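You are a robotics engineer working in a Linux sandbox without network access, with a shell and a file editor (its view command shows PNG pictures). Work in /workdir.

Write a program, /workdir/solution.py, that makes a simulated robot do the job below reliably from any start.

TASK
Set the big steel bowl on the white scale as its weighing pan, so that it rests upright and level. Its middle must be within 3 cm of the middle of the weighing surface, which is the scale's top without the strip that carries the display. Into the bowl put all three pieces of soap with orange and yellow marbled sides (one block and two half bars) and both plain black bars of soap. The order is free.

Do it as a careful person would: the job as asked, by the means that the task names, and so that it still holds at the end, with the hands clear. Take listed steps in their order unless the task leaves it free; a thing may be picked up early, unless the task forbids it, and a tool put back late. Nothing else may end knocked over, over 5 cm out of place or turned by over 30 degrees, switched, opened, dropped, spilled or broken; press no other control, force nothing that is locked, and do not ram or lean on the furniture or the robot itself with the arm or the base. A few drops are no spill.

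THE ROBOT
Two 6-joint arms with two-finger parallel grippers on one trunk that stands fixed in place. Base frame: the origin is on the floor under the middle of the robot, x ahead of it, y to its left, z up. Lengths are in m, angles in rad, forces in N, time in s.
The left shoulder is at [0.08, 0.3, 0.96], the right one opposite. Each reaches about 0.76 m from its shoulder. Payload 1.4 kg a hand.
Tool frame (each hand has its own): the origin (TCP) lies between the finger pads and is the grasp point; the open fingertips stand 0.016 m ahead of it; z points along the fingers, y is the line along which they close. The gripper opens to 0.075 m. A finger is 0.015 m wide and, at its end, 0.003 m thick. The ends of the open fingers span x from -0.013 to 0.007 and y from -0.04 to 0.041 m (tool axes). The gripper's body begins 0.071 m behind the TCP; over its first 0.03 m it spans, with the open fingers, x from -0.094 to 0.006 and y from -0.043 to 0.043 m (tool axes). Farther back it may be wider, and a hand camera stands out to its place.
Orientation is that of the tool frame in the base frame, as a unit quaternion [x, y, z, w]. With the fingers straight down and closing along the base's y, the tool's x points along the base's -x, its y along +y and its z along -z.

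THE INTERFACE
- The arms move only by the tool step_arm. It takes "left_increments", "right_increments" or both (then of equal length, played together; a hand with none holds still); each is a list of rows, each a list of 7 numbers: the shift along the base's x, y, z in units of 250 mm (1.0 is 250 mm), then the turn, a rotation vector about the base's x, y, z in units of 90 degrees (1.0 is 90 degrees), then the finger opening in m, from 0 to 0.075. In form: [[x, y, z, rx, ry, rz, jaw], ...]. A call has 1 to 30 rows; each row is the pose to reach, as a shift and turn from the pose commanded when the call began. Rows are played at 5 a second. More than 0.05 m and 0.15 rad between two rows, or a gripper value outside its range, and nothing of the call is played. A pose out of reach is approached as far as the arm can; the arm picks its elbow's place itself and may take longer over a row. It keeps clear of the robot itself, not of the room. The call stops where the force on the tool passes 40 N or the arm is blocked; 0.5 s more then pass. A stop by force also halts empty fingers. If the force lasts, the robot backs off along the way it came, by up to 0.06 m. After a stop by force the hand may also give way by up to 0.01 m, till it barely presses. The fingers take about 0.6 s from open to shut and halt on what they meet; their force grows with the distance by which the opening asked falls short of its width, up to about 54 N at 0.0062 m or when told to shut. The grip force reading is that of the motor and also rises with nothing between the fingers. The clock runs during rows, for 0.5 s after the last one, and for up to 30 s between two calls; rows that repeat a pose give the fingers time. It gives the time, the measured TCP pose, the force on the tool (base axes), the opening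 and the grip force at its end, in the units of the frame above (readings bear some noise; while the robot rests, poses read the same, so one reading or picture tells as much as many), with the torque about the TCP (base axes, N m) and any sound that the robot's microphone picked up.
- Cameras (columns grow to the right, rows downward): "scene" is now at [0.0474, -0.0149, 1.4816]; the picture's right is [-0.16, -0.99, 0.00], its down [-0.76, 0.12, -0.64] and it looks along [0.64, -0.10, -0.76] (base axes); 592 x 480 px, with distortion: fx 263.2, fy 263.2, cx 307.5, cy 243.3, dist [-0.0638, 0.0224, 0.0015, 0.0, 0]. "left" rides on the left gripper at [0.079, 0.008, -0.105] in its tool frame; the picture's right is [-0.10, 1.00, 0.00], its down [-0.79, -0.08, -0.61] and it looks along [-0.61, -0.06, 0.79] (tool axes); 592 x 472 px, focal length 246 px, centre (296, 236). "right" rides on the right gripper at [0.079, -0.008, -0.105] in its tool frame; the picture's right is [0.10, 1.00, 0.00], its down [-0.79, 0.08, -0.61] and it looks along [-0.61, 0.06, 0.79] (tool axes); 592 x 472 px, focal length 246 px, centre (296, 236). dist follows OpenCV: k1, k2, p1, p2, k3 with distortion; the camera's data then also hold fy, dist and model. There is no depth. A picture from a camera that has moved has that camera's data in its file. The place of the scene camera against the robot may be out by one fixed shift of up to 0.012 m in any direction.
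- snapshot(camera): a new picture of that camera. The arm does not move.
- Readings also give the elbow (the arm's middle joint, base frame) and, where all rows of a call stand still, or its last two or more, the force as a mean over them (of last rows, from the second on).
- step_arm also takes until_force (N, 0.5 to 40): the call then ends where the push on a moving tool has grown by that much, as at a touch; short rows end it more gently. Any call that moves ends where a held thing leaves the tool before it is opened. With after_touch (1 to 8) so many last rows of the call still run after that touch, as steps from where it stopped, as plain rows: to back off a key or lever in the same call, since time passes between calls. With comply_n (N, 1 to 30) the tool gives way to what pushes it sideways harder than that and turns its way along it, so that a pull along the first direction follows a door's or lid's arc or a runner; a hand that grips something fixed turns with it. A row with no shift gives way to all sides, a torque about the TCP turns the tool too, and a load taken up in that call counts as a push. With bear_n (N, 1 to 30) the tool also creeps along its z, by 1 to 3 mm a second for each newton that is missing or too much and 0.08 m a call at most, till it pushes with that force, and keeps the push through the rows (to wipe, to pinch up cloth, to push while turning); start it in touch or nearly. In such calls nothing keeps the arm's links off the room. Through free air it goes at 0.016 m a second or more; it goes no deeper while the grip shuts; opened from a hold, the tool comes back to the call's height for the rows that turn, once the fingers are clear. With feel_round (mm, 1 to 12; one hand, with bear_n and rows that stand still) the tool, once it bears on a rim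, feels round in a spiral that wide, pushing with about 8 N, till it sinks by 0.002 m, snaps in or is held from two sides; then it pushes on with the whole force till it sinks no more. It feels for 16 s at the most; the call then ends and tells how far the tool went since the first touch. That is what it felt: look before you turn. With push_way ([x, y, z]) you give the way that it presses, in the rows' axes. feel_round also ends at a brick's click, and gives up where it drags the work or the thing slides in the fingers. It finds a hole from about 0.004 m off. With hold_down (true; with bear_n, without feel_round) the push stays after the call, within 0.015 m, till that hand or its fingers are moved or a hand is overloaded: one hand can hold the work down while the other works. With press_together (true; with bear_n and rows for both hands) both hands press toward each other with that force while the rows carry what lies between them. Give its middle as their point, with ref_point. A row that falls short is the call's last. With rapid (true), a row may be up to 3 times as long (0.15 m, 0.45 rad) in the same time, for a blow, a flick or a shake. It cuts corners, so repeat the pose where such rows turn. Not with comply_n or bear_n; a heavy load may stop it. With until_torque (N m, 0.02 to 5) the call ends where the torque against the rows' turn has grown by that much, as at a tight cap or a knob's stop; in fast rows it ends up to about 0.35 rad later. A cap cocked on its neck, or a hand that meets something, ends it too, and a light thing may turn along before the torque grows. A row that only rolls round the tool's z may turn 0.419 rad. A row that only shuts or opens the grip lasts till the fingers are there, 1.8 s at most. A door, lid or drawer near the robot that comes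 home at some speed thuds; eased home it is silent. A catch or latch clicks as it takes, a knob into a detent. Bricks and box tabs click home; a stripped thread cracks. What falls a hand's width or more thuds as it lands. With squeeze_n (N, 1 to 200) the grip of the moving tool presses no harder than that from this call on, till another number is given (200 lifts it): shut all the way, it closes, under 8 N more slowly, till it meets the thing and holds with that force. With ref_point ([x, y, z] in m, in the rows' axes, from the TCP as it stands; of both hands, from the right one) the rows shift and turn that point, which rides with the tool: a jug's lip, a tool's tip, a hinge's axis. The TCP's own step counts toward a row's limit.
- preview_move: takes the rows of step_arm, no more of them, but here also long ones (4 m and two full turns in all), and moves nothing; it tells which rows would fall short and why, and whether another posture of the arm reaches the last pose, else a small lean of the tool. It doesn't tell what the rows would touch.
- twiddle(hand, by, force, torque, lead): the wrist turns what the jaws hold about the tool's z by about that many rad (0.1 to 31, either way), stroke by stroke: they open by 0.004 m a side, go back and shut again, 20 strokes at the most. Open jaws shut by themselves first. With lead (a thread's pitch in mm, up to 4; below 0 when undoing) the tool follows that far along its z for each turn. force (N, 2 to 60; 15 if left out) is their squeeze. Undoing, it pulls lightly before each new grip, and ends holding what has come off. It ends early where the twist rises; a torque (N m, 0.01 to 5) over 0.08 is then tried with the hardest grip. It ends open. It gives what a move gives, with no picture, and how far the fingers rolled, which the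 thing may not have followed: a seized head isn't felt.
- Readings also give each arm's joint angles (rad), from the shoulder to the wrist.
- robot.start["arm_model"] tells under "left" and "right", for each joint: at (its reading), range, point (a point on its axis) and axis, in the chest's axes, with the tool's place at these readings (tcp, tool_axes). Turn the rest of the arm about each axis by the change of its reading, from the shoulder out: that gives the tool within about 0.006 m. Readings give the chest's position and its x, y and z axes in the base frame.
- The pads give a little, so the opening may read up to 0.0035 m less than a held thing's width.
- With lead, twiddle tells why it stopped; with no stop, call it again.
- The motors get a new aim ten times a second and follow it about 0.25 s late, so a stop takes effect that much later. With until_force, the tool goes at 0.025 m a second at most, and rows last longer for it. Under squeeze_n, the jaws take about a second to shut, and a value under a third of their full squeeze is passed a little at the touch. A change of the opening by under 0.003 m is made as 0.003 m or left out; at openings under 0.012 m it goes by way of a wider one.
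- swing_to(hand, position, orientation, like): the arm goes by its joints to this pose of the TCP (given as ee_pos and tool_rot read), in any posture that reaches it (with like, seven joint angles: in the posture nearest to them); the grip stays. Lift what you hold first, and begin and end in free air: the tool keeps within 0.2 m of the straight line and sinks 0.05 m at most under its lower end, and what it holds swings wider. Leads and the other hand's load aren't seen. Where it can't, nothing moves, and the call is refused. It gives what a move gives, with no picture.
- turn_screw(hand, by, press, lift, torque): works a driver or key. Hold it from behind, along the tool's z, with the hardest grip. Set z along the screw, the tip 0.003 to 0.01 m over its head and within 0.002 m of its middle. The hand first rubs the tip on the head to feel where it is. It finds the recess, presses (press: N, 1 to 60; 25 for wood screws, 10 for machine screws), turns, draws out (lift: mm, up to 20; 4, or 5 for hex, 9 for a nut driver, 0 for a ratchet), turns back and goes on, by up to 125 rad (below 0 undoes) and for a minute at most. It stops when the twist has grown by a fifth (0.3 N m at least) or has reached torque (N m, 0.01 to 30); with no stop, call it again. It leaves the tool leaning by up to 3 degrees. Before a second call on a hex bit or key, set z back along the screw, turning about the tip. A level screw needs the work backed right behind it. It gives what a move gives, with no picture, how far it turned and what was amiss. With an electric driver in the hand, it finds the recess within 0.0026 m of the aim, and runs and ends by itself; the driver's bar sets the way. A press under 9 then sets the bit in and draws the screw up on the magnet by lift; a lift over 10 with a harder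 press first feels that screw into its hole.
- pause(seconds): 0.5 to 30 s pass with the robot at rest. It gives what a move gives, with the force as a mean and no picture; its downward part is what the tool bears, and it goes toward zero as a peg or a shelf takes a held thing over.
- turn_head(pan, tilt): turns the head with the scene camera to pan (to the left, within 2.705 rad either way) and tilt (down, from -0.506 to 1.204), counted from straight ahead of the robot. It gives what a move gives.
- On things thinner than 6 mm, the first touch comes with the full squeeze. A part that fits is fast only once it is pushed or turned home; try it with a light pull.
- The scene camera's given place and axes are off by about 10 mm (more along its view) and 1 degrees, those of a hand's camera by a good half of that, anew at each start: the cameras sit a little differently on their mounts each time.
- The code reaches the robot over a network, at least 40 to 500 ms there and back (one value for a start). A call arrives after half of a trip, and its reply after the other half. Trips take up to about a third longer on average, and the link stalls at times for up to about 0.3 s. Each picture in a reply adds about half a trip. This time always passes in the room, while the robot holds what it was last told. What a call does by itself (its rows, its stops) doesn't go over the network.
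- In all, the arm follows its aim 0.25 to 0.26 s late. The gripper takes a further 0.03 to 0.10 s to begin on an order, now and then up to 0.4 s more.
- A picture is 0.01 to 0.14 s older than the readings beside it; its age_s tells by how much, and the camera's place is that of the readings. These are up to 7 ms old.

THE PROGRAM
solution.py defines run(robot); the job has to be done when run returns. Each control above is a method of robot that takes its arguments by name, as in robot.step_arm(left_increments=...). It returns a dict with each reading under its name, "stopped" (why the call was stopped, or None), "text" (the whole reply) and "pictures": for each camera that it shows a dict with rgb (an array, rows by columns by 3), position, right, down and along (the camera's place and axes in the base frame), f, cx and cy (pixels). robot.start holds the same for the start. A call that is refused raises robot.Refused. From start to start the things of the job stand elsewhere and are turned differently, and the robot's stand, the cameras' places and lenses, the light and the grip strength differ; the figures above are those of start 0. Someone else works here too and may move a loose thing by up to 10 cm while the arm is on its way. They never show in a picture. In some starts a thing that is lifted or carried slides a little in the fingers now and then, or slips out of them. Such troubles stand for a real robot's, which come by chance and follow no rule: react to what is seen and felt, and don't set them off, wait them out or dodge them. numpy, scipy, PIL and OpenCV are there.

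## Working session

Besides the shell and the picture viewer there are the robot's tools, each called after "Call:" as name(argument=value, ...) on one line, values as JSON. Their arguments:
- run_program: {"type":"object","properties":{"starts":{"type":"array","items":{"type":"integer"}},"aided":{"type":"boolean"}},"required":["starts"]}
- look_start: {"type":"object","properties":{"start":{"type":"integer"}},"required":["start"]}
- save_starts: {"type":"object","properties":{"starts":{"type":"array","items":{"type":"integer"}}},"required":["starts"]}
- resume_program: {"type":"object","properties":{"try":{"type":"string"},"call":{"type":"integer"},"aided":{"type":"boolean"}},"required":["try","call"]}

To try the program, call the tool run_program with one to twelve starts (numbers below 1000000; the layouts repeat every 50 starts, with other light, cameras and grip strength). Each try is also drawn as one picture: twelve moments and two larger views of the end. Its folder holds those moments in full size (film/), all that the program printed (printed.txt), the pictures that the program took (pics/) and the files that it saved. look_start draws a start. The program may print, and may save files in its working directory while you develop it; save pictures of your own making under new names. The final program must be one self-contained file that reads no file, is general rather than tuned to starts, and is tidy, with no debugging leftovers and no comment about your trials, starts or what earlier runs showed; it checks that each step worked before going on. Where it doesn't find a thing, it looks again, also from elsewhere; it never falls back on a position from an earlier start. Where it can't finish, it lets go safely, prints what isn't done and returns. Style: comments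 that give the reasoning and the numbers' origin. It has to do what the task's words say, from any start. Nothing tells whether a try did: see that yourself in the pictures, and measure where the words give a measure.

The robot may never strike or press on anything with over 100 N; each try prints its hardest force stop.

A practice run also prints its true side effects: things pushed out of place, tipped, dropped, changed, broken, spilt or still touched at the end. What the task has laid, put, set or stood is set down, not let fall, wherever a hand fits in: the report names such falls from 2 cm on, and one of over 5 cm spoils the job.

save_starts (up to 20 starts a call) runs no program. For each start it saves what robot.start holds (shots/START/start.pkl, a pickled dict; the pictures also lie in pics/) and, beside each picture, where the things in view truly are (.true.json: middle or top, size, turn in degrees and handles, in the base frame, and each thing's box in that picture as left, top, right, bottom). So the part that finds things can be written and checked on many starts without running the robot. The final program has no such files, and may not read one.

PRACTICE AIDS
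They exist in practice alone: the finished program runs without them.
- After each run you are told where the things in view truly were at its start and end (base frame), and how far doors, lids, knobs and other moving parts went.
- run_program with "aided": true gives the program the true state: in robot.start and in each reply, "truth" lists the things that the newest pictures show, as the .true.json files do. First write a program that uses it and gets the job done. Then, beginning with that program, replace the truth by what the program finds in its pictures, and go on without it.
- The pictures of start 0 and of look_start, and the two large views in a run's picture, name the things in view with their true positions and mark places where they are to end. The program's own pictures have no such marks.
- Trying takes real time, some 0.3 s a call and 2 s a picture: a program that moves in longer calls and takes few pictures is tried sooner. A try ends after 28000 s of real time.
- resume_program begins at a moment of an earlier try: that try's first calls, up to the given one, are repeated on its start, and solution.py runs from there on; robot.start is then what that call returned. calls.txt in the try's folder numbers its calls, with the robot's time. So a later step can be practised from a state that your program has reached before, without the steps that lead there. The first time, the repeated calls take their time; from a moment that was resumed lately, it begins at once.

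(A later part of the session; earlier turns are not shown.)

```bash
cd /workdir && cat src/p2.py
```

```text
# --------------------------------------------------------------------------------- vision

def ramp(value, low, high):
    return np.clip((value - low) / (high - low), 0, 1)


class View:
    """A picture with its camera, its edges by direction, and what its colours could be."""
    WAYS = 12                                                 # edge directions, 15 degrees apart

    def __init__(self, picture, position=None, axes=None):
        given = np.array([picture[name] for name in ('right', 'down', 'along')]).T
        self.position = np.array(picture['position']) if position is None else position
        self.axes = given if axes is None else axes
        self.focal = np.array([picture['f'], picture.get('fy', picture['f'])])
        self.middle = np.array([picture['cx'], picture['cy']])
        rgb = np.ascontiguousarray(picture['rgb'], np.float32) / 255
        if 'dist' in picture:
            lens = np.vstack([np.c_[np.diag(self.focal), self.middle], UP])
            rgb = cv2.undistort(rgb, lens, np.array(picture['dist'], float))
        self.rgb = rgb
        self.seen = np.pad(np.ones(np.subtract(rgb.shape[:2], 6), np.float32), 3)
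        self.edges = {0: self.find_edges()}
        self.colours = {}

    def find_edges(self):
        # The square root lifts the faint edges of the black bars.
        smooth = cv2.GaussianBlur(np.sqrt(self.rgb + 0.004), (0, 0), 0.7)
        gx, gy = (cv2.Sobel(smooth, cv2.CV_32F, *order) / 8 for order in ((1, 0), (0, 1)))
        xx, xy, yy = (cv2.GaussianBlur(product.sum(2), (0, 0), 0.5) for product in (gx * gx, gx * gy, gy * gy))
        # Dividing by the strongest response nearby makes faint and strong edges count alike
        # and keeps their crests sharp; 0.012 is what the grain of a picture gives.
        norm = 0.55 * cv2.dilate(np.sqrt(xx + yy), np.ones((5, 5))) + 0.012 * 0.55
        ways = np.arange(self.WAYS) * 2 * np.pi / self.WAYS
        return np.array([np.sqrt(np.maximum(0, (xx - yy) * np.cos(way) + 2 * xy * np.sin(way) - 0.7 * (xx + yy)))
                         / norm for way in ways], np.float32)

    def judge_colours(self, bench_points):
        """Rate each pixel as marbled, black or white, against the bare bench in this very light."""
        rgb = cv2.GaussianBlur(self.rgb, (0, 0), 0.7) + 0.03
        red, green, blue = np.log(rgb).transpose(2, 0, 1)
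        pixels = self.pixels(bench_points[None])
        usable = self.at(self.seen, pixels) > 0.5
        if usable.sum() < 20:
            pixels, usable = self.middle * RANDOM.uniform(0, 2, (1, 500, 2)), np.ones((1, 500), bool)
        warm, bright = red - blue, red - np.percentile(self.at(red, pixels)[usable], 60)
        warmer = warm - np.clip(np.median(self.at(warm, pixels)[usable]), 0.3, 0.8)
        pink = red - green - 0.27 * warm                       # the same for the bench in sun and shade
        pink -= np.clip(np.median(self.at(pink, pixels)[usable]), 0, 0.03)
        swirls = np.sqrt(cv2.GaussianBlur(np.square(green - cv2.medianBlur(green, 5)), (0, 0), 1.5))
        self.colours = {
            # Shadows on the bench and the clay bars are as deep an orange as the marbling, but darker.
            'marbled': ramp(warmer + 0.8 * np.minimum(bright, 0), 0.08, 0.32) * ramp(bright, -0.7, -0.45),
            # A marbled face that looks up is as pale as the bench, but has swirls: 0.04 against 0.01.
            'swirled': ramp(swirls, 0.018, 0.033) * ramp(warmer, -0.05, 0.1) * ramp(bright, -0.55, -0.35),
            # The crust on one face is pink, and turns brown in the shade.
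            'crust': np.maximum(ramp(pink, 0.025, 0.06) * ramp(bright + pink, -0.3, -0.15) * ramp(warmer - 4 * pink, -0.03, -0.18),
                                ramp(pink, 0.05, 0.09) * ramp(bright, -0.7, -0.5) * ramp(warm, 1.6, 1.35)),
            # The black bars' tops shine blue-grey; their sides are very dark and tinted by the bench.
            'black': np.maximum(ramp(warm, 0.3, 0.1) * ramp(bright, -0.25, -0.55),
                                ramp(red - green, 0.45, 0.33) * ramp(bright, -0.95, -1.25)),
            'dark': ramp(bright, -0.35, -0.75),
            'white': ramp(abs(warm), 0.22, 0.1) * ramp(bright, -0.3, -0.1)}

    def squaring_turn(self, doubt):
        """The turn that squares the camera with the room, to about half a degree.

        The long lines in sight (bench, stock, walls, window) mostly run along the base's axes, so
        the plane through the camera and such a line holds one of these axes.
        """
        lines = cv2.createLineSegmentDetector().detect((255 * np.sqrt(self.rgb.mean(2))).astype(np.uint8))[0]
        ends = np.zeros((1, 2, 2)) if lines is None else lines.reshape(-1, 2, 2)
        ends = ends[(self.at(self.seen, ends).min(1) > 0.5) & (length(ends[:, 0] - ends[:, 1]) > 12)]
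        sizes = length(ends[:, 0] - ends[:, 1])
        rays = vector(*np.moveaxis((ends - self.middle) / self.focal, -1, 0), 1) @ self.axes.T
        normals = np.cross(rays[:, 0], rays[:, 1])
        normals /= length(normals)[:, None]

        def cost(tolerance):
            def rate(turns):
                off = abs(normals @ np.swapaxes(rotation(turns), 1, 2)).min(2) / np.hypot(tolerance, 0.35 / sizes)
                return 0.004 * np.square(turns / doubt).sum(1) - weighted(np.exp(-off ** 2 / 2), np.minimum(sizes, 120))
            return rate

        starts = [minimise(cost(tolerance), np.zeros(3), 1.5 * doubt, 7, 300)[0] for tolerance in (0.03, 0.015, 0.008)]
        return min((minimise(cost(0.004), start, [0.012] * 3, 8, 150) for start in starts), key=lambda fit: fit[1])[0]

    def pixels(self, points):
        local = (points - self.position) @ self.axes
        return local[..., :2] / np.maximum(local[..., 2:], 0.01) * self.focal + self.middle

    @staticmethod
    def at(image, pixels):
        return cv2.remap(image.astype(np.float32, copy=False), pixels.astype(np.float32), None, cv2.INTER_LINEAR)

    def outline(self, points, margin):
        """A mask of the pixels that a convex body covers."""
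        mask = np.zeros(self.seen.shape, np.uint8)
        cv2.fillConvexPoly(mask, cv2.convexHull(np.round(self.pixels(points)).astype(np.int32)), 1)
        return cv2.dilate(mask, np.ones((2 * margin + 1,) * 2, np.uint8)) > 0

    def hide(self, points, margin):
        self.seen[self.outline(points, margin)] = 0

    def without(self, boxes):
        rest = copy.copy(self)
        rest.seen = self.seen.copy()
        for box in boxes:
            rest.hide(box.corners(), 1)
        return rest

    def change(self, earlier, points):
        """The share of a body's outline in which an earlier picture from the same place is different."""
        difference = abs(cv2.GaussianBlur(self.rgb - earlier.rgb, (0, 0), 1.2)).max(2)
        return weighted(difference.ravel() > 0.1, self.outline(points, 0).ravel())

    def along(self, first, second, blur):
        """Edge strength along short pieces of line, and whether each piece is in sight."""
        if blur not in self.edges:
            widen = np.ones((2 * blur - 1,) * 2, np.uint8)
            self.edges[blur] = np.array([cv2.GaussianBlur(cv2.dilate(way, widen), (0, 0), blur)
                                         for way in self.edges[0]])
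        first, second = self.pixels(first), self.pixels(second)
        step, pixels = second - first, (first + second) / 2
        way = np.round(np.arctan2(step[..., 0], -step[..., 1]) * self.WAYS / np.pi) % self.WAYS
        seen = self.at(self.seen, pixels)
        rows, columns = self.seen.shape
        pixels[..., 1] += way * rows
        return self.at(self.edges[blur].reshape(-1, columns), pixels) * seen, seen


def weighted(values, weights, doubt=0.0):
    """Weighted mean; doubt adds weight that counts as zero, so a sliver in sight proves little."""
    return (values * weights).sum(-1) / (weights.sum(-1) + doubt + 1e-12)


def unit_box():
    """Pieces of the edges and points of the faces of a unit cube, with the faces they belong to."""
    normals = np.vstack([np.eye(3), -np.eye(3)])
    edges, faces = [], []
    for a, b in itertools.combinations(range(6), 2):
        way = abs(np.cross(normals[a], normals[b]))
        if way.any():
            edges += [((normals[a] + normals[b]) / 2 + t * way, way, a, b) for t in np.linspace(-0.38, 0.38, 8)]
    for a, s, t in itertools.product(range(6), (-0.3, 0, 0.3), (-0.3, 0, 0.3)):
        faces.append((normals[a] / 2 + s * normals[(a + 1) % 3] + t * normals[(a + 2) % 3], a))
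    return [normals] + [np.array(column) for rows in (edges, faces) for column in zip(*rows)]


NORMALS, EDGE_AT, EDGE_WAY, EDGE_FACE_A, EDGE_FACE_B, FACE_AT, FACE_OF = unit_box()


def colour_of(box):
    return box.kind.split()[0]


def face_colours(view, box, centre, axes):
    """For points on the faces of a box at each of these poses: how well the colour fits there, and
    what share of the box's picture the point stands for (none if it is hidden)."""
    eye = np.einsum('ni,nij->nj', view.position - centre, axes)
    area = np.maximum(eye @ NORMALS.T - np.tile(box.size, 2) / 2, 1e-9)[:, FACE_OF] / box.size[FACE_OF % 3]
    pixels = view.pixels(placed(FACE_AT * box.size, centre, axes))
    fitting = view.at(view.colours[colour_of(box)], pixels)
    if colour_of(box) == 'marbled':                            # the crust is the block's end, a half bar's narrow side
        crusted = FACE_OF % 3 == np.argsort(box.size)[2 if box.kind == 'marbled block' else 1]
        fitting = np.max([fitting, view.at(view.colours['crust'], pixels) * np.where(crusted, 0.9, 0.2),
                          view.at(view.colours['swirled'], pixels) * 0.8 * (~crusted & (FACE_OF == 2))], 0)
    return fitting, area / area.sum(1, keepdims=True) * view.at(view.seen, pixels)


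def box_score(view, box, centre, axes, blur):
    """How well a box fits at each of these poses: its edges, and its colour inside but not just around it."""
    eye = np.einsum('ni,nij->nj', view.position - centre, axes)
    facing = eye @ NORMALS.T > np.tile(box.size, 2) / 2
    a, b = facing[:, EDGE_FACE_A], facing[:, EDGE_FACE_B]
    share = (EDGE_WAY @ box.size) * np.sqrt(1.01 - np.square(eye / length(eye)[:, None] @ EDGE_WAY.T))
    ends = [placed((EDGE_AT + end * EDGE_WAY) * box.size, centre, axes) for end in (-0.02, 0.02)]
    strength, seen = view.along(*ends, blur)
    edges = weighted(strength, share * (a | b) * seen, 0.1 * (share * (a | b)).sum(1))
    pixels = view.pixels(placed(EDGE_AT * (box.size + 0.012), centre, axes))
    around = weighted(view.at(view.colours[colour_of(box)], pixels), share * (a ^ b) * view.at(view.seen, pixels))
    return edges + 0.5 * (weighted(*face_colours(view, box, centre, axes), 0.1) - around)


def stack_score(view, box, below, centre, axes, blur):
    """The same for a box that lies on its like, of height below. The seam between them hardly shows."""
    score = box_score(view, box, centre, axes, blur)
    if below < 0.01:
        return score
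    stack = Box(box.kind, box.centre, box.axes, box.size + below * UP)
    return (score + box_score(view, stack, centre - below / 2 * axes[..., 2], axes, blur)) / 2


def rim_score(view, centre, axes, blur):
    """How well the two circles of the bowl's lip fit, for each pose of the rim's middle."""
    angle = np.linspace(0, 2 * np.pi, 90, endpoint=False)[:, None]
    radius, height = np.array([RIM_OUTER, RIM_INNER]), np.array([0, -0.0015])
    ends = [placed(vector(radius * np.cos(angle + end), radius * np.sin(angle + end), height).reshape(-1, 3),
                   centre, axes) for end in (-0.01, 0.01)]
    strength, seen = view.along(*ends, blur)
    near = np.sqrt(length(view.pixels(ends[0]) - view.pixels(ends[1])))     # the near part tells more
    return weighted(strength, seen * near, doubt=15)


def in_batches(score, trials):
    return np.concatenate([score(trials[at:at + 2000]) for at in range(0, len(trials), 2000)])


def bench_grid(front, depth, step):
    """Places on the bench from its front edge back, over the width that the arms can reach."""
    x, y = np.mgrid[front:front + depth:step, -0.75:0.8:step]
    return vector(x, y, BENCH).reshape(-1, 3)


def find_front(view):
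    """The x of the bench's front edge: the long line with the lit top behind it and shade before."""
    x, y = np.meshgrid(np.arange(0.25, 0.7, 0.002), np.arange(-0.45, 0.55, 0.01), indexing='ij')
    strength, seen = view.along(vector(x, y - 0.002, BENCH), vector(x, y + 0.002, BENCH), 1)
    top, side = (view.at(view.rgb[..., 1], view.pixels(vector(x + step, y, BENCH))) for step in (0.008, -0.008))
    score = weighted(strength * (top - side), seen, doubt=20)
    return x[score.argmax(), 0] if score.max() > 0.04 else None


def refine_box(view, box, spread=0.004, blur=0):
    """Slide and turn a box on its support till it fits best; gives the box and its score."""
    def cost(trials):
        return -box_score(view, box, box.centre + vector(*trials.T[:2], 0), about(2, trials[:, 2]) @ box.axes, blur)
    best, lowest = minimise(cost, np.zeros(3), [spread, spread, 0.008 / box.size[:2].max()], 8, 100)
    return box.moved(vector(*best[:2], 0), best[2]), -lowest


def search_box(view, box, places, tries, blur=0):
    """The best fits of a standing box on one of these places, turned in any way."""
    names = ('marbled', 'swirled') + ('crust',) * bool(blur) if colour_of(box) == 'marbled' else (colour_of(box),)
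    patch = cv2.blur(np.max([view.colours[name] for name in names] + [1 - view.seen], 0), (7, 7))
    places = places[view.at(patch, view.pixels(places[:, None] + box.centre))[:, 0] > 0.3]
    if not len(places):
        return []
    yaws = np.arange(24 if box.leans else 12) * np.pi / 12
    trials = np.c_[np.repeat(places, len(yaws), 0), np.tile(yaws, len(places))]
    scores = in_batches(lambda some: box_score(view, box, some[:, :3] + box.centre, about(2, some[:, 3]) @ box.axes,
                                               2 * blur or 1), trials)
    found = []
    while len(found) < tries and scores.max() > 0:
        best = trials[scores.argmax()]
        found.append(refine_box(view, box.moved(best[:3], best[3]), blur=blur))
        scores[length(trials[:, :3] - best[:3]) < 0.03] = 0
    return found


PLATE = standing('white plate', [*SCALE[:2], 0.002])           # of the scale only its top shows


def refine_scale(view, scale):
    plate, score = refine_box(view, Box(PLATE.kind, scale.centre + UP * SCALE[2] / 2, scale.axes, PLATE.size), 0.007)
    return Box('scale', plate.centre - UP * SCALE[2] / 2, plate.axes, SCALE), score


def find_scale(view, front):
    """The scale, with its x axis towards the display; None if it isn't in sight."""
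    found = search_box(view, PLATE, bench_grid(front + 0.07, 0.2, 0.008) + UP * (SCALE[2] - 0.001), 8)
    plate, score = max(found, key=lambda fit: fit[1], default=(None, 0))
    if score < 0.6:
        return None
    # The display and its key darken one end of the top more than the maker's name does the other.
    x, y = np.mgrid[0.07:0.1:0.002, -0.07:0.07:0.002]
    ends = [view.at(view.rgb[..., 0], view.pixels(placed(vector(way * x, y, 0), plate.centre, plate.axes)))
            for way in (1, -1)]
    reverse = np.argmax([np.mean(np.percentile(end, 80) - end) for end in ends])
    return Box('scale', plate.centre - UP * SCALE[2] / 2, plate.axes @ about(2, np.pi * reverse), SCALE)


def refine_bowl(view, room, bowl, spread=0.004):
    def cost(places):
        bowls = room.bowl_at(places)
        return -rim_score(view, bowls.rim, bowls.axes, 0)
    best, lowest = minimise(cost, bowl.foot[:2], [spread] * 2, 6, 100)
    return room.bowl_at(best), -lowest


def find_bowl(view, room):
    """The bowl, standing on the bench or the scale; None if it isn't in sight."""
    places = bench_grid(room.front, 0.36, 0.006)[:, :2]
    angle = np.linspace(-2, 2, 16)
    wall = vector(0.105 * np.cos(angle), 0.105 * np.sin(angle), 0)

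    def score(some):
        # The wall mirrors the dim room, which tells the bowl from other round things.
        bowls = room.bowl_at(some)
        dark = view.at(view.colours['dark'], view.pixels(bowls.rim[:, None] + wall)).mean(1)
        return rim_score(view, bowls.rim, bowls.axes, 1) + 0.15 * dark

    bowl, fit = refine_bowl(view, room, room.bowl_at(places[in_batches(score, places).argmax()]))
    return bowl if fit > 0.25 else None


def range_error(view, room, bowl=None):
    """The camera's error along its view, which may be 7 cm: roughly from how large the scale
    looks, or finely from the scale and the bowl together."""
    position, sight = view.position, (room.pan - view.position) / length(room.pan - view.position)
    shifts = np.linspace(-1, 1, 15) * (0.035 if bowl else 0.098)
    scores = []
    for shift in shifts:
        view.position = position + shift * sight
        scores.append(0.5 * refine_scale(view, room.scale)[1] - 5 * shift ** 2
                      + (refine_bowl(view, room, bowl, 0.008)[1] if bowl else 0))
    view.position = position
    return shifts[np.convolve(scores, (1, 2, 1), 'same').argmax()] * sight


def resting_ways(kind, may_lean):
    """How a piece may rest, alone or stacked on its like: the box that shows, the count, and a
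    discount on its score for the ways that it would seldom come to."""
    long, wide, thin = SOAP[kind]
    flat, on_edge, upright = (long, wide, thin), (long, thin, wide), (wide, thin, long)
    level = {'marbled block': [(upright, 1, 0), (flat, 1, 0.03), (on_edge, 1, 0.05)],
             'marbled half bar': [(on_edge, 2, 0), (on_edge, 1, 0), (flat, 1, 0.02), (upright, 1, 0.15)],
             'black bar': [(flat, 2, 0), (flat, 1, 0), (on_edge, 1, 0.05), (upright, 1, 0.1)]}[kind]
    ways = [(standing(kind, np.multiply(size, (1, 1, count))), count, discount) for size, count, discount in level]
    if may_lean:                                               # on a neighbour, with an end or a long side
        tips = [(0, 0.38, 0), (0, 0.78, 0), (0, 1.18, 0), (0.5, 0, 0)]
        ways += [(standing(kind, size, tipped), 1, 0.08) for size in (flat, on_edge) for tipped in tips]
    return ways


def credit(view, box, room):
    """What speaks for or against a fit besides its score, from where all the pieces last were seen.

    Clay and charcoal bars in the stock come near the wanted soap in colour and score up to 0.67.
    But a piece either lies where one did before, or it has brought its colour with it.
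    """
    pose, corners = (box.centre[None], box.axes[None]), box.corners()
    now, shown = face_colours(view, box, *pose)
    if shown.sum() < 0.4 or weighted(now, shown, 0.1)[0] < 0.3 or room.bowl.outside(corners).min() < -0.008:
        return -1
    if any(piece.kind == box.kind and piece.gap(box.centre) < 0.005 for piece in room.settled):
        return 0.05
    if room.background is None:
        return -1.5 * np.clip(box.centre[0] - room.front - STOCK_FROM, 0, 0.1)
    if min(length(box.centre - place) for place in [room.bowl.foot] + [piece.centre for piece in room.settled]) > 0.25:
        return -1                                              # farther than it could tumble or be moved
    if room.stock_gap(corners).min() < -0.01 and room.view.change(room.background, corners) < 0.25:
        return -1
    before, bare = face_colours(room.background, box, *pose)
    brought = ((now - 2 * before) * np.minimum(shown, bare)).sum()
    return brought * (0.15 if brought > 0 else 0.6) - 0.06 * ramp(room.stock_gap(corners).min(), -0.005, -0.02)


def explain(view, room, missing, may_lean):
    """The set of boxes that best explains the picture, with no more of a kind than are missing."""
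    places = bench_grid(room.front + 0.005, 0.26, 0.006)
    places[:, 2] = room.level_at(places)
    in_strip = places[:, 0] < room.front + STOCK_FROM
    fits = []
    for kind, part in itertools.product(missing, (in_strip, ~in_strip)):
        found = [(box, score - discount, count) for way, count, discount in resting_ways(kind, may_lean)
                 if count <= missing[kind] for box, score in search_box(view, way, places[part], 2 if way.leans else 4)]
        for box, score, count in found:
            # A true stack fits better than any single piece in its place; two that lie side by side don't.
            if count == 1 or not any(rival > score and box.gap(single.centre) < 0.005 for single, rival, _ in found):
                worth = (score + credit(view, box, room) - 0.52) * count                     # true fits: 0.55 to 1.1
                if worth > 0:
                    fits.append((worth, count, box, view.outline(box.corners(), 0)))
    fits = sorted(fits, key=lambda fit: -fit[0])[:40]
    clash = [[(a[3] & b[3]).sum() > 0.35 * min(a[3].sum(), b[3].sum()) or a[2].gap(b[2].centre) < 0.005
              for a in fits] for b in fits]

    def best_set(chosen, left):
        options = [(sum(fits[i][0] for i in chosen), chosen)]
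        for i in range(chosen[-1] + 1 if chosen else 0, len(fits)):
            _, count, box, _ = fits[i]
            if count <= left[box.kind] and not any(clash[i][j] for j in chosen):
                options.append(best_set(chosen + [i], left - Counter({box.kind: count})))
        return max(options)

    return [Box(box.kind, box.centre + UP * box.size[2] * ((level + 0.5) / count - 0.5), box.axes, box.size / (1, 1, count))
            for _, count, box, _ in (fits[i] for i in best_set([], missing)[1]) for level in range(count)]


def find_pieces(view, room, missing):
    """The missing pieces that show. Those not in their old places may lean, or be half hidden by the others."""
    # The bowl mirrors the soap, and the bench's edge would pass for the edge of a piece.
    view = view.without([Box('edge', (room.front, 0, BENCH), np.eye(3), (0.004, 1, 0))])
    view.hide(room.bowl.skin(), 2)
    found = [piece for piece in explain(view, room, missing, False) if not room.strayed(piece)]
    more = explain(view.without(found), room, missing - Counter(piece.kind for piece in found), True)
    return found + [piece for piece in more if all(other.gap(piece.centre) > 0.005 for other in found)]


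def other_ways(view, piece, room, fallen):
    """How a piece that was seen from afar may truly lie, each way with a discount on its score."""
    ways = [(piece, 0.08 * piece.leans)]
    if fallen:
        x, y = np.mgrid[-0.03:0.031:0.006, -0.03:0.031:0.006].reshape(2, -1)
        places = piece.centre + vector(x, y, 0)
        places[:, 2] = room.level_at(places)
        others = room.without(piece).pieces
        for other in others:                                   # it may also lie on top of one
            over = vector(*places.T[:2], other.centre[2])
            places = np.vstack([places, over[other.gap(over) < 0] + UP * (other.top - other.centre[2])])
        fits = [(score - discount, box, discount) for way, count, discount in resting_ways(piece.kind, True)
                if count == 1 for box, score in search_box(view, way, places, 2, blur=2)
                if all(other.gap(box.centre) > 0.004 for other in others)]
        ways += [fit[1:] for fit in sorted(fits, key=lambda fit: -fit[0])[:5]]
    elif piece.bottom < room.level_at(piece.centre) + 0.005:
        # The two short sides are easily mixed up, most of all on an upright piece.
        upright = piece.size[2] == piece.size.max()
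        size = piece.size[[1, 0, 2] if upright else [0, 2, 1]]
        ways.append((Box(piece.kind, piece.centre + UP * (size[2] - piece.size[2]) / 2, piece.axes, size), 0 if upright else 0.06))
    return ways
```

```bash
cd /workdir && cat src/p3.py
```

```text
# ----------------------------------------------------------------------------- kinematics

# Link lengths and joint ranges, as the robot's arm model gives them.
UPPER_ARM, FOREARM, ELBOW_KINK, WRIST_LINK = 0.264, np.hypot(0.245, 0.06), np.arctan2(0.06, 0.245), 0.074
SHOULDER_OUT = 0.02
WRIST_TO_TCP = np.array([0.044, 0.0, 0.1663])
WRIST_RANGE = np.array([1.535, 1.535, 2.059])                  # pitch, yaw and roll, either way
POINTING_AHEAD = np.array([[0.0, 0.0, 1.0], [0.0, 1.0, 0.0], [-1.0, 0.0, 0.0]])


def shoulder(side):
    return np.array([0.06, 0.3 * side, 0.96])


def joints_for(side, position, axes):
    """The six joint angles for a pose, and the length by which the arm could still stretch."""
    x, z = axes[..., 0], axes[..., 2]
    wrist = position - axes @ WRIST_TO_TCP - shoulder(side)
    swing = np.arctan2(wrist[..., 1], wrist[..., 0])
    c, s = np.cos(swing), np.sin(swing)
    pitch = np.arctan2(-z[..., 2], z[..., 0] * c + z[..., 1] * s)
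    yaw = np.arcsin(np.clip(z[..., 1] * c - z[..., 0] * s, -1, 1))
    out = np.hypot(wrist[..., 0], wrist[..., 1]) - SHOULDER_OUT - WRIST_LINK * np.cos(pitch)
    up = wrist[..., 2] + WRIST_LINK * np.sin(pitch)
    span = np.hypot(out, up)
    bend = np.arccos(np.clip((span ** 2 - UPPER_ARM ** 2 - FOREARM ** 2) / (2 * UPPER_ARM * FOREARM), -1, 1))
    lift = np.arctan2(out, up) - np.arctan2(FOREARM * np.sin(bend), UPPER_ARM + FOREARM * np.cos(bend))
    unrolled = -vector(np.sin(pitch) * c, np.sin(pitch) * s, np.cos(pitch))
    roll = np.arctan2((np.cross(unrolled, x) * z).sum(-1), (unrolled * x).sum(-1))
    flex = pitch - (lift + bend + ELBOW_KINK - np.pi / 2)
    return np.stack([swing, lift, bend, flex, yaw, roll], -1), UPPER_ARM + FOREARM - span


def pose_for(side, joints):
    swing, lift, bend, flex, yaw, roll = np.moveaxis(joints, -1, 0)
    pitch = lift + bend + ELBOW_KINK + flex - np.pi / 2
    out = SHOULDER_OUT + UPPER_ARM * np.sin(lift) + FOREARM * np.sin(lift + bend) + WRIST_LINK * np.cos(pitch)
    up = UPPER_ARM * np.cos(lift) + FOREARM * np.cos(lift + bend) - WRIST_LINK * np.sin(pitch)
    axes = about(2, swing) @ about(1, pitch) @ about(2, yaw) @ POINTING_AHEAD @ about(2, roll)
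    return shoulder(side) + vector(out * np.cos(swing), out * np.sin(swing), up) + axes @ WRIST_TO_TCP, axes


def joint_slack(joints):
    """What is left of the tightest joint's range, at 0.1 m per rad so that it compares with lengths.
    The pitch, which is often near its stop, may meet it some degrees before its reading says so."""
    wrist = WRIST_RANGE - (0.06, 0, 0) - abs(joints[..., 3:])
    return 0.1 * np.minimum(wrist.min(-1), 1.19 - abs(joints[..., 2] - 1.45))


def sensitivity(side, joints):
    """How the hand shifts and turns with each of the six joints, and with two shifts of the whole arm."""
    (position, axes), (moved, turned) = pose_for(side, joints), pose_for(side, joints + 1e-5 * np.eye(6))
    return np.c_[np.c_[moved - position, turn_between(axes, turned)].T / 1e-5, np.eye(6, 3), np.eye(6, 3)]


@functools.lru_cache(maxsize=8)
def hand_shape(opening):
    """The hand as spheres in the tool frame: centres and radii. The first FINGER_SPHERES are fingers."""
    spheres = []
    for way in (1, -1):
        for t in (0, 0.1, 0.2, 0.32, 0.45, 0.6, 0.8, 1):        # from the tip of the wedge to its base
            radius = 0.0015 + 0.009 * t ** 1.5
            front, back = 0.006 - 0.002 * t - radius, -0.003 - 0.087 * t + radius
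            spheres += [(x, way * (opening / 2 + radius), 0.015 - 0.076 * t, radius)
                        for x in (front, (front + back) / 2, back)]
    spheres += [(x, y, -0.086, 0.017) for x in (-0.079, -0.044, -0.009) for y in (-0.03, -0.01, 0.01, 0.03)]
    spheres += [(-0.044, 0, z, 0.035) for z in (-0.12, -0.145, -0.17)]                     # wrist
    spheres += [(x, 0, -0.123 + 0.12 * x, 0.007) for x in np.arange(-0.005, 0.07, 0.01)]   # camera stalk
    spheres += [(0.085, 0, -0.113, 0.021)]                                                 # camera
    spheres = np.array(spheres)
    return spheres[:, :3], spheres[:, 3]


FINGER_SPHERES = 48
# The finger's outline as its own camera sees it: x, distance outside the pad's face, z.
FINGER_OUTLINE = np.array([[-41, 0, -38], [-7.3, 0, 12], [8, 0.8, 14.5], [8.3, 7.2, -17.3], [6.5, 19.4, -41]]) / 1000


# ------------------------------------------------------------------------------------ arms

class Arm:
    """One arm. It is told true poses and allows for how far its readings were seen to be off."""

    def __init__(self, robot, name):
        self.robot, self.name, self.side = robot, name, 1 if name == 'left' else -1
        self.note(robot.start)
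        self.aim = self.reading                                # the pose last commanded
        self.opening = OPEN                                    # the opening last commanded
        self.load = np.zeros((0, 3))                           # points of what it holds, tool frame
        self.parted = self.load                                # where the last load left the hand
        self.held_width = 0.0
        self.origin, self.trail = [], []                       # joints where it lifted the load, and commands since
        self.head_error = np.zeros(2), 0.013                   # of the head camera in x and y, and its doubt
        self.forget()
        picture, (position, axes) = robot.start['pictures'][name], self.reading
        self.camera_at = (picture['position'] - position) @ axes
        self.camera_axes = axes.T @ np.array([picture[way] for way in ('right', 'down', 'along')]).T
        self.calibrate_camera(picture)

    def forget(self):
        """Start afresh with the errors: an offset of each joint, a shift of the arm against the room
        as the head camera sees it, and a further shift against the thing at hand. The joints may be
        3 degrees off each, but in such a way that the TCP is out by only some millimetres at the
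        bench's edge."""
        self.errors, self.covariance = np.zeros(12), np.diag(np.square([0.05] * 6 + [0] * 6))
        self.learn(sensitivity(self.side, np.array([0, 0.6, 0.8, 1.3, 0, 0]))[:3], np.zeros(3), 0.005 ** 2 * np.eye(3))
        self.errors[6:8], self.covariance[6:8, 6:8] = self.head_error[0], self.head_error[1] ** 2 * np.eye(2)

    def change_target(self):
        """Each thing has its own error of place, which says nothing about the next one's."""
        self.errors[9:] = self.covariance[9:] = self.covariance[:, 9:] = 0
        self.covariance[9:, 9:] = np.diag(np.square([0.005, 0.005, 0.002]))

    def learn(self, slopes, miss, noise):
        """A Kalman filter's update from three measures that depend on the errors with these slopes."""
        gain = self.covariance @ slopes.T @ np.linalg.inv(slopes @ self.covariance @ slopes.T + noise)
        self.errors = self.errors + gain @ miss
        self.covariance = self.covariance - gain @ slopes @ self.covariance

    def note(self, reply):
        self.reading = (np.array(reply[self.name + '_ee_pos']),
                        Rotation.from_quat(reply[self.name + '_tool_rot']).as_matrix())
        self.joints = joints_for(self.side, *self.reading)[0]
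        self.width = reply[self.name + '_gripper_width']

    def pose_at(self, joints):
        """Where the hand truly is when its joints read like this."""
        position, axes = pose_for(self.side, joints + self.errors[:6])
        return position + self.errors[6:9] + self.errors[9:], axes

    def joints_at(self, position, axes):
        """What the joints read at a true pose, and how far within the arm's reach it lies."""
        joints, spare = joints_for(self.side, position - self.errors[6:9] - self.errors[9:], axes)
        joints -= self.errors[:6]
        return joints, np.minimum(spare, joint_slack(joints))

    @property
    def pose(self):
        return self.pose_at(self.joints)

    @property
    def slopes(self):
        return sensitivity(self.side, self.joints + self.errors[:6])

    @property
    def doubt(self):
        """How far the hand may be shifted and turned from its pose, as standard deviations."""
        return np.sqrt(np.diag(self.slopes @ self.covariance @ self.slopes.T))

    @property
    def holding(self):
        return len(self.load) > 0

    def slack(self, position, axes):
        return self.joints_at(position, axes)[1]

    def body(self, position, axes, opening):
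        """The spheres of the hand at a pose, and two for the wrist's motor, which stands out ahead."""
        centres, radii = hand_shape(opening)
        wrist = position - axes @ WRIST_TO_TCP
        ahead = np.cross(axes[..., 2], np.cross(UP, wrist - shoulder(self.side)))
        motor = wrist[..., None, :] + (ahead / length(ahead)[..., None])[..., None, :] * [[0.04], [0.08]]
        return np.concatenate([placed(centres, position, axes), motor], -2), np.r_[radii, 0.035, 0.035]

    def within_reach(self, position, axes):
        """The nearest command (as read) that the joints allow: the robot ends a call at any other.
        The elbow stays bent by 15 degrees, as a straighter arm reads its friction as a large force."""
        joints, spare = joints_for(self.side, position, axes)
        if spare < 0.0045:
            outward = position - axes @ WRIST_TO_TCP - shoulder(self.side) + WRIST_LINK * UP
            joints, _ = joints_for(self.side, position - outward / length(outward) * (0.0045 - spare), axes)
        joints[3:] = np.clip(joints[3:], 0.01 - WRIST_RANGE, WRIST_RANGE - 0.01)
        return pose_for(self.side, joints)

    def eased(self, position, axes):
        """A pose to look from. High and far out, the wrist can't point the fingers as steeply down."""
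        sideways = np.cross(position - shoulder(self.side), UP)
        choices = rotation(np.linspace(0, 0.5, 26)[:, None] * sideways / length(sideways)) @ axes
        return position, choices[np.minimum(self.slack(position, choices), 0.008).argmax()]

    def play(self, poses, pace=0.03, hold=0):
        """Command poses (as read) in turn, at most pace per row; hold adds rows at the last one."""
        path = [self.aim]
        for position, axes in (self.within_reach(*pose) for pose in poses):
            start, start_axes = path[-1]
            turn = turn_between(start_axes, axes)
            count = int(np.ceil(max(length(position - start) / pace, length(turn) / (4 * pace), 0.01)))
            path += [(start + (position - start) * k / count, rotation(turn * k / count) @ start_axes)
                     for k in range(1, count + 1)]
        path = path[1:] + path[-1:] * hold
        while path:
            part, path = path[:30], path[30:]
            rows = [[*(position - self.aim[0]) / 0.25, *turn_between(self.aim[1], axes) / (np.pi / 2), self.opening]
                    for position, axes in part]
            reply = self.robot.step_arm(**{self.name + '_increments': rows})
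            self.note(reply)
            # After a stop or a row out of reach the robot counts on from where the hand is.
            short = 'out of reach' in reply['text']
            self.aim = self.reading if reply['stopped'] or short else part[-1]
            # Empty fingers read 0. A load that has only slid, even to the bowl's 6 mm lip, is still held.
            if self.holding and (self.width < 0.002 or 'left the tool' in reply['text']):
                self.part_with_load()
                raise Setback('the load slipped out of the fingers')
            if reply['stopped']:
                raise Setback('the arm was stopped: %s' % reply['stopped'])
            done = 1 + np.argmin([length(pose[0] - self.aim[0]) for pose in part]) if short else len(part)
            self.trail += part[:done]
            if short and part[done:] + path:
                return self.play(part[done:] + path, pace)

    def set_opening(self, opening, ease=0.0):
        """Move the fingers; ease shifts the command meanwhile, so that the arm stops pressing."""
        self.opening = float(np.clip(opening, 0, OPEN))
        self.play([(self.aim[0] + ease, self.aim[1])], hold=4)

    def move(self, position, axes, pace=0.015, tolerance=0.002):
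        """Go straight to a pose and work off the sag and the friction, which are up to 2 cm."""
        goal, goal_axes = pose_for(self.side, self.joints_at(position, axes)[0])
        for attempt in range(5):
            miss, turn = goal - self.reading[0], turn_between(self.reading[1], goal_axes)
            if attempt and length(miss) < tolerance * (1 + attempt / 4) and length(turn) < 0.025:
                break
            gain = 0.8 if attempt else 1.0
            # The arm is a spring of about 0.3 N per mm: these bounds keep a blocked hand near 10 N.
            lead = np.clip(self.aim[0] + gain * miss - goal, -0.022, (0.025, 0.022, 0.06))
            lead_turn = np.clip(turn_between(goal_axes, rotation(gain * turn) @ self.aim[1]), -0.12, 0.12)
            self.play([(goal + lead, rotation(lead_turn) @ goal_axes)], pace)

    def approach(self, position, axes):
        """Move in between things, and go no farther if the hand doesn't get there."""
        self.move(position, axes, 0.01)
        if length(position - self.pose[0]) > 0.007:
            raise Setback("something is in the hand's way")

    def feel(self, way, distance, press=0.009):
        """Step along a way till the hand falls behind its command by press; gives by how much it has.

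        The force readings drown in the joints' friction, but a light touch holds the soft arm back.
        A free hand keeps its lag to within 4 mm, once the first step has taken up the friction.
        """
        start, lags = self.reading[0], []
        while (self.reading[0] - start) @ way < distance and len(lags) < distance / 0.005 + 5:
            self.play([(self.aim[0] + 0.005 * way, self.aim[1])])
            lags.append((self.aim[0] - self.reading[0]) @ way)
            behind = lags[-1] - np.median(lags[:4])
            if behind > press:
                break
        return max(behind, 0)

    def take(self, points, width):
        """Shut the fingers on a thing, given by its points, and check its width between them."""
        opening = self.opening
        self.set_opening(0)
        found = self.width
        if abs(found - width) > 0.011:
            self.set_opening(opening)
            raise Setback('the fingers shut to %.0f mm instead of %.0f mm' % (1000 * found, 1000 * width))
        position, axes = self.pose
        self.load, self.held_width = (points - position) @ axes, found
        self.origin, self.trail = [self.joints], []

    def lift(self, position, axes):
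        self.move(position, axes, 0.01, 0.006)
        self.origin, self.trail = self.origin + [self.joints], []

    def part_with_load(self):
        self.load, self.parted = self.load[:0], placed(self.load, *self.pose)

    def let_go(self, ease=0.0):
        """Open by 9 mm a side: enough to free the load, and little to push its neighbours with."""
        self.part_with_load()
        self.set_opening(self.held_width + 0.018, ease)

    def back_out(self):
        """Return the load along the way it came, and rise between straight up and the fingers' line."""
        if self.holding:
            self.play(self.trail[::-1], 0.02)
            for joints in self.origin[::-1]:
                self.move(*self.pose_at(joints), 0.01, 0.003)
            self.let_go()
        way = UP - self.aim[1][:, 2]
        self.play([(self.aim[0] + way / way[2] * np.clip(1.1 - self.aim[0][2], 0, 0.11), self.aim[1])], 0.015)

    def travel(self, position, axes, room):
        """Go to a pose in an arc that keeps the hand and its load clear of the room's things."""
        first, last = self.joints, self.joints_at(position, axes)[0]
        coarse = np.r_[0:FINGER_SPHERES:4, 2:FINGER_SPHERES:7, FINGER_SPHERES:FINGER_SPHERES + 23:2, -3:0]
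        t = (1 - np.cos(np.linspace(0, np.pi, 21))) / 2         # closer together near both ends
        # The arc is the joints' straight way plus three bows. The wrist keeps the hand's attitude
        # against the bows of the three big joints, and has one bow of its own.
        keeping = np.c_[np.eye(3), [0, -1, -1], np.zeros((3, 2))]
        bows = np.array([np.outer(np.sin(waves * np.pi * t), joints) for waves, some in
                         ((1, keeping), (2, keeping), (3, keeping), (1, np.eye(6)[3:])) for joints in some])

        def arcs(trials):
            return first + np.outer(t, last - first) + np.tensordot(trials, bows, 1)

        def cost(trials):
            joints = arcs(trials)
            at, turned = self.pose_at(joints)
            points, radii = self.body(at, turned, max(self.width, self.opening))
            points, radii = points[..., coarse, :], radii[coarse]
            gaps = (room.clearances(points) - radii).min(-1)
            steps, risk = length(np.diff(at, axis=1)), 0
            if self.holding:
                gaps = np.vstack([gaps, room.clearances(placed(self.load, at, turned), nearer_stock=0.02).min(-1)])
                risk = room.drop_risk(at + turned @ self.load.mean(0))[:, 1:]
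            # 35 mm covers the sag, a load that droops, and the corners that the lagging arm cuts.
            # From what is nearer than that at an end, the hand only has to draw away steadily.
            margins = np.minimum(0.035, np.minimum(*(gaps[..., end] + 0.3 * length(at - at[:, end]) for end in ([0], [-1]))))
            return ((steps * (1 + risk) + 6 * steps ** 2).sum(1) + 400 * np.square(short_of(margins, gaps)).sum((0, 2))
                    + 30 * short_of(0.006, joint_slack(joints)).sum(1) + 0.15 * np.square(trials).sum(1)
                    + 3 * short_of(min(0.3, first[2], last[2]), joints[..., 2]).sum(1))

        raised = np.zeros(12)
        raised[1] = -0.2 * min(1, 8 * length(position - self.pose[0]))
        best, _ = minimise(cost, raised, np.repeat([0.14, 0.07, 0.04, 0.14], 3), 20, 150)
        path = list(zip(*pose_for(self.side, arcs(best)[1:])))
        self.play([(at + 0.006 * UP, turned) for at, turned in path])       # the arm hangs about 6 mm low

    def look(self):
        """A view from the hand's camera, squared with the room, with the hand and its load masked."""
        view = View(self.robot.snapshot(camera=self.name)['pictures'][self.name], self.camera_at, self.camera_axes)
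        centres, radii = hand_shape(self.width)
        lumps = centres[:, None] + radii[:, None, None] * NORMALS
        half = FINGER_SPHERES // 2
        for part in (lumps[:half], lumps[half:FINGER_SPHERES], self.load, CORNERS * (0.1, 0.12, 0.04) - (0.04, 0, 0.076)):
            if len(part):
                view.hide(part.reshape(-1, 3), 4)
        # From one look to the next the joints' play and the links' bending change.
        self.covariance = self.covariance + np.diag(np.square([0.003] * 6 + [0.0005] * 3 + [0.003, 0.003, 0.001]))
        view.axes = self.pose[1] @ self.camera_axes
        self.learn(self.slopes[3:], view.squaring_turn(self.doubt[3:] + 0.008), 0.01 ** 2 * np.eye(3))
        position, axes = self.pose
        view.position, view.axes = position + axes @ self.camera_at, axes @ self.camera_axes
        return view

    def calibrate_camera(self, picture):
        """Find where the camera really sits, from the open fingers in a picture: it may be 8 mm off."""
        view = View(picture, self.camera_at, self.camera_axes)
        t = np.linspace(0, len(FINGER_OUTLINE) - 1, 41)
        line = np.array([np.interp(t, range(len(FINGER_OUTLINE)), part) for part in FINGER_OUTLINE.T]).T
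        fingers = np.array([(line + (0, OPEN / 2, 0)) * (1, way, 1) for way in (1, -1)])
        ends = fingers[:, :-1].reshape(-1, 3), fingers[:, 1:].reshape(-1, 3)
        best = np.zeros(3)
        for blur, spread in ((3, 0.005), (0, 0.0015)):
            best, lowest = minimise(lambda some: -view.along(*(end - some[:, None] for end in ends), blur)[0].mean(1),
                                    best, [spread] * 3, 8, 400)
        if -lowest > 0.3:                                      # the fingers score 0.4 to 0.65
            self.camera_at = self.camera_at + best

    def locate(self, pivot, score, loose=0.0):
        """Fit a thing that is expected at pivot to the hand's view. It stands level at a known
        height, unless it is loose (up to 1): then it may lean in any way.

        score(centres, turns, blur) rates poses of the thing. Gives the score, the rotation that
        it has turned by, and how far from its expected place it shows against the fingers.
        """
        doubt = np.r_[self.doubt[:3] + (0.005, 0.005, 0.002), 0.008, 0.008, 0.12]
        doubt += loose * np.array([0.004, 0.004, 0.008, 0.2, 0.2, 0.1])

        def cost(blur):
            return lambda some: (0.008 * np.square(some / doubt).sum(1)
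                                 - score(pivot + some[:, :3], rotation(some[:, 3:]), blur))

        tipping = 1 if loose else 0.3
        spreads = [doubt * (scale, scale, 1, tipping, tipping, scale) for scale in (0.5, 1, 1.5, 2.5)]
        coarse = [minimise(cost(4), np.zeros(6), spread, 6, 400)[0] for spread in spreads]
        middle = [minimise(cost(2), start, doubt * 0.5, 7, 200)[0] for start in coarse]
        best, _ = min((minimise(cost(0), start, doubt * 0.25, 8, 200) for start in middle), key=lambda fit: fit[1])
        best, lowest = minimise(cost(0), best, doubt * 0.15, 12, 200)
        if loose:
            return -lowest, rotation(best[3:]), best[:3]
        # What a level thing seems to lean by is the hand's own error.
        return -lowest, about(2, best[5]), best[:3] + np.cross(best[3:] * (1, 1, 0), self.pose[0] - pivot)
```

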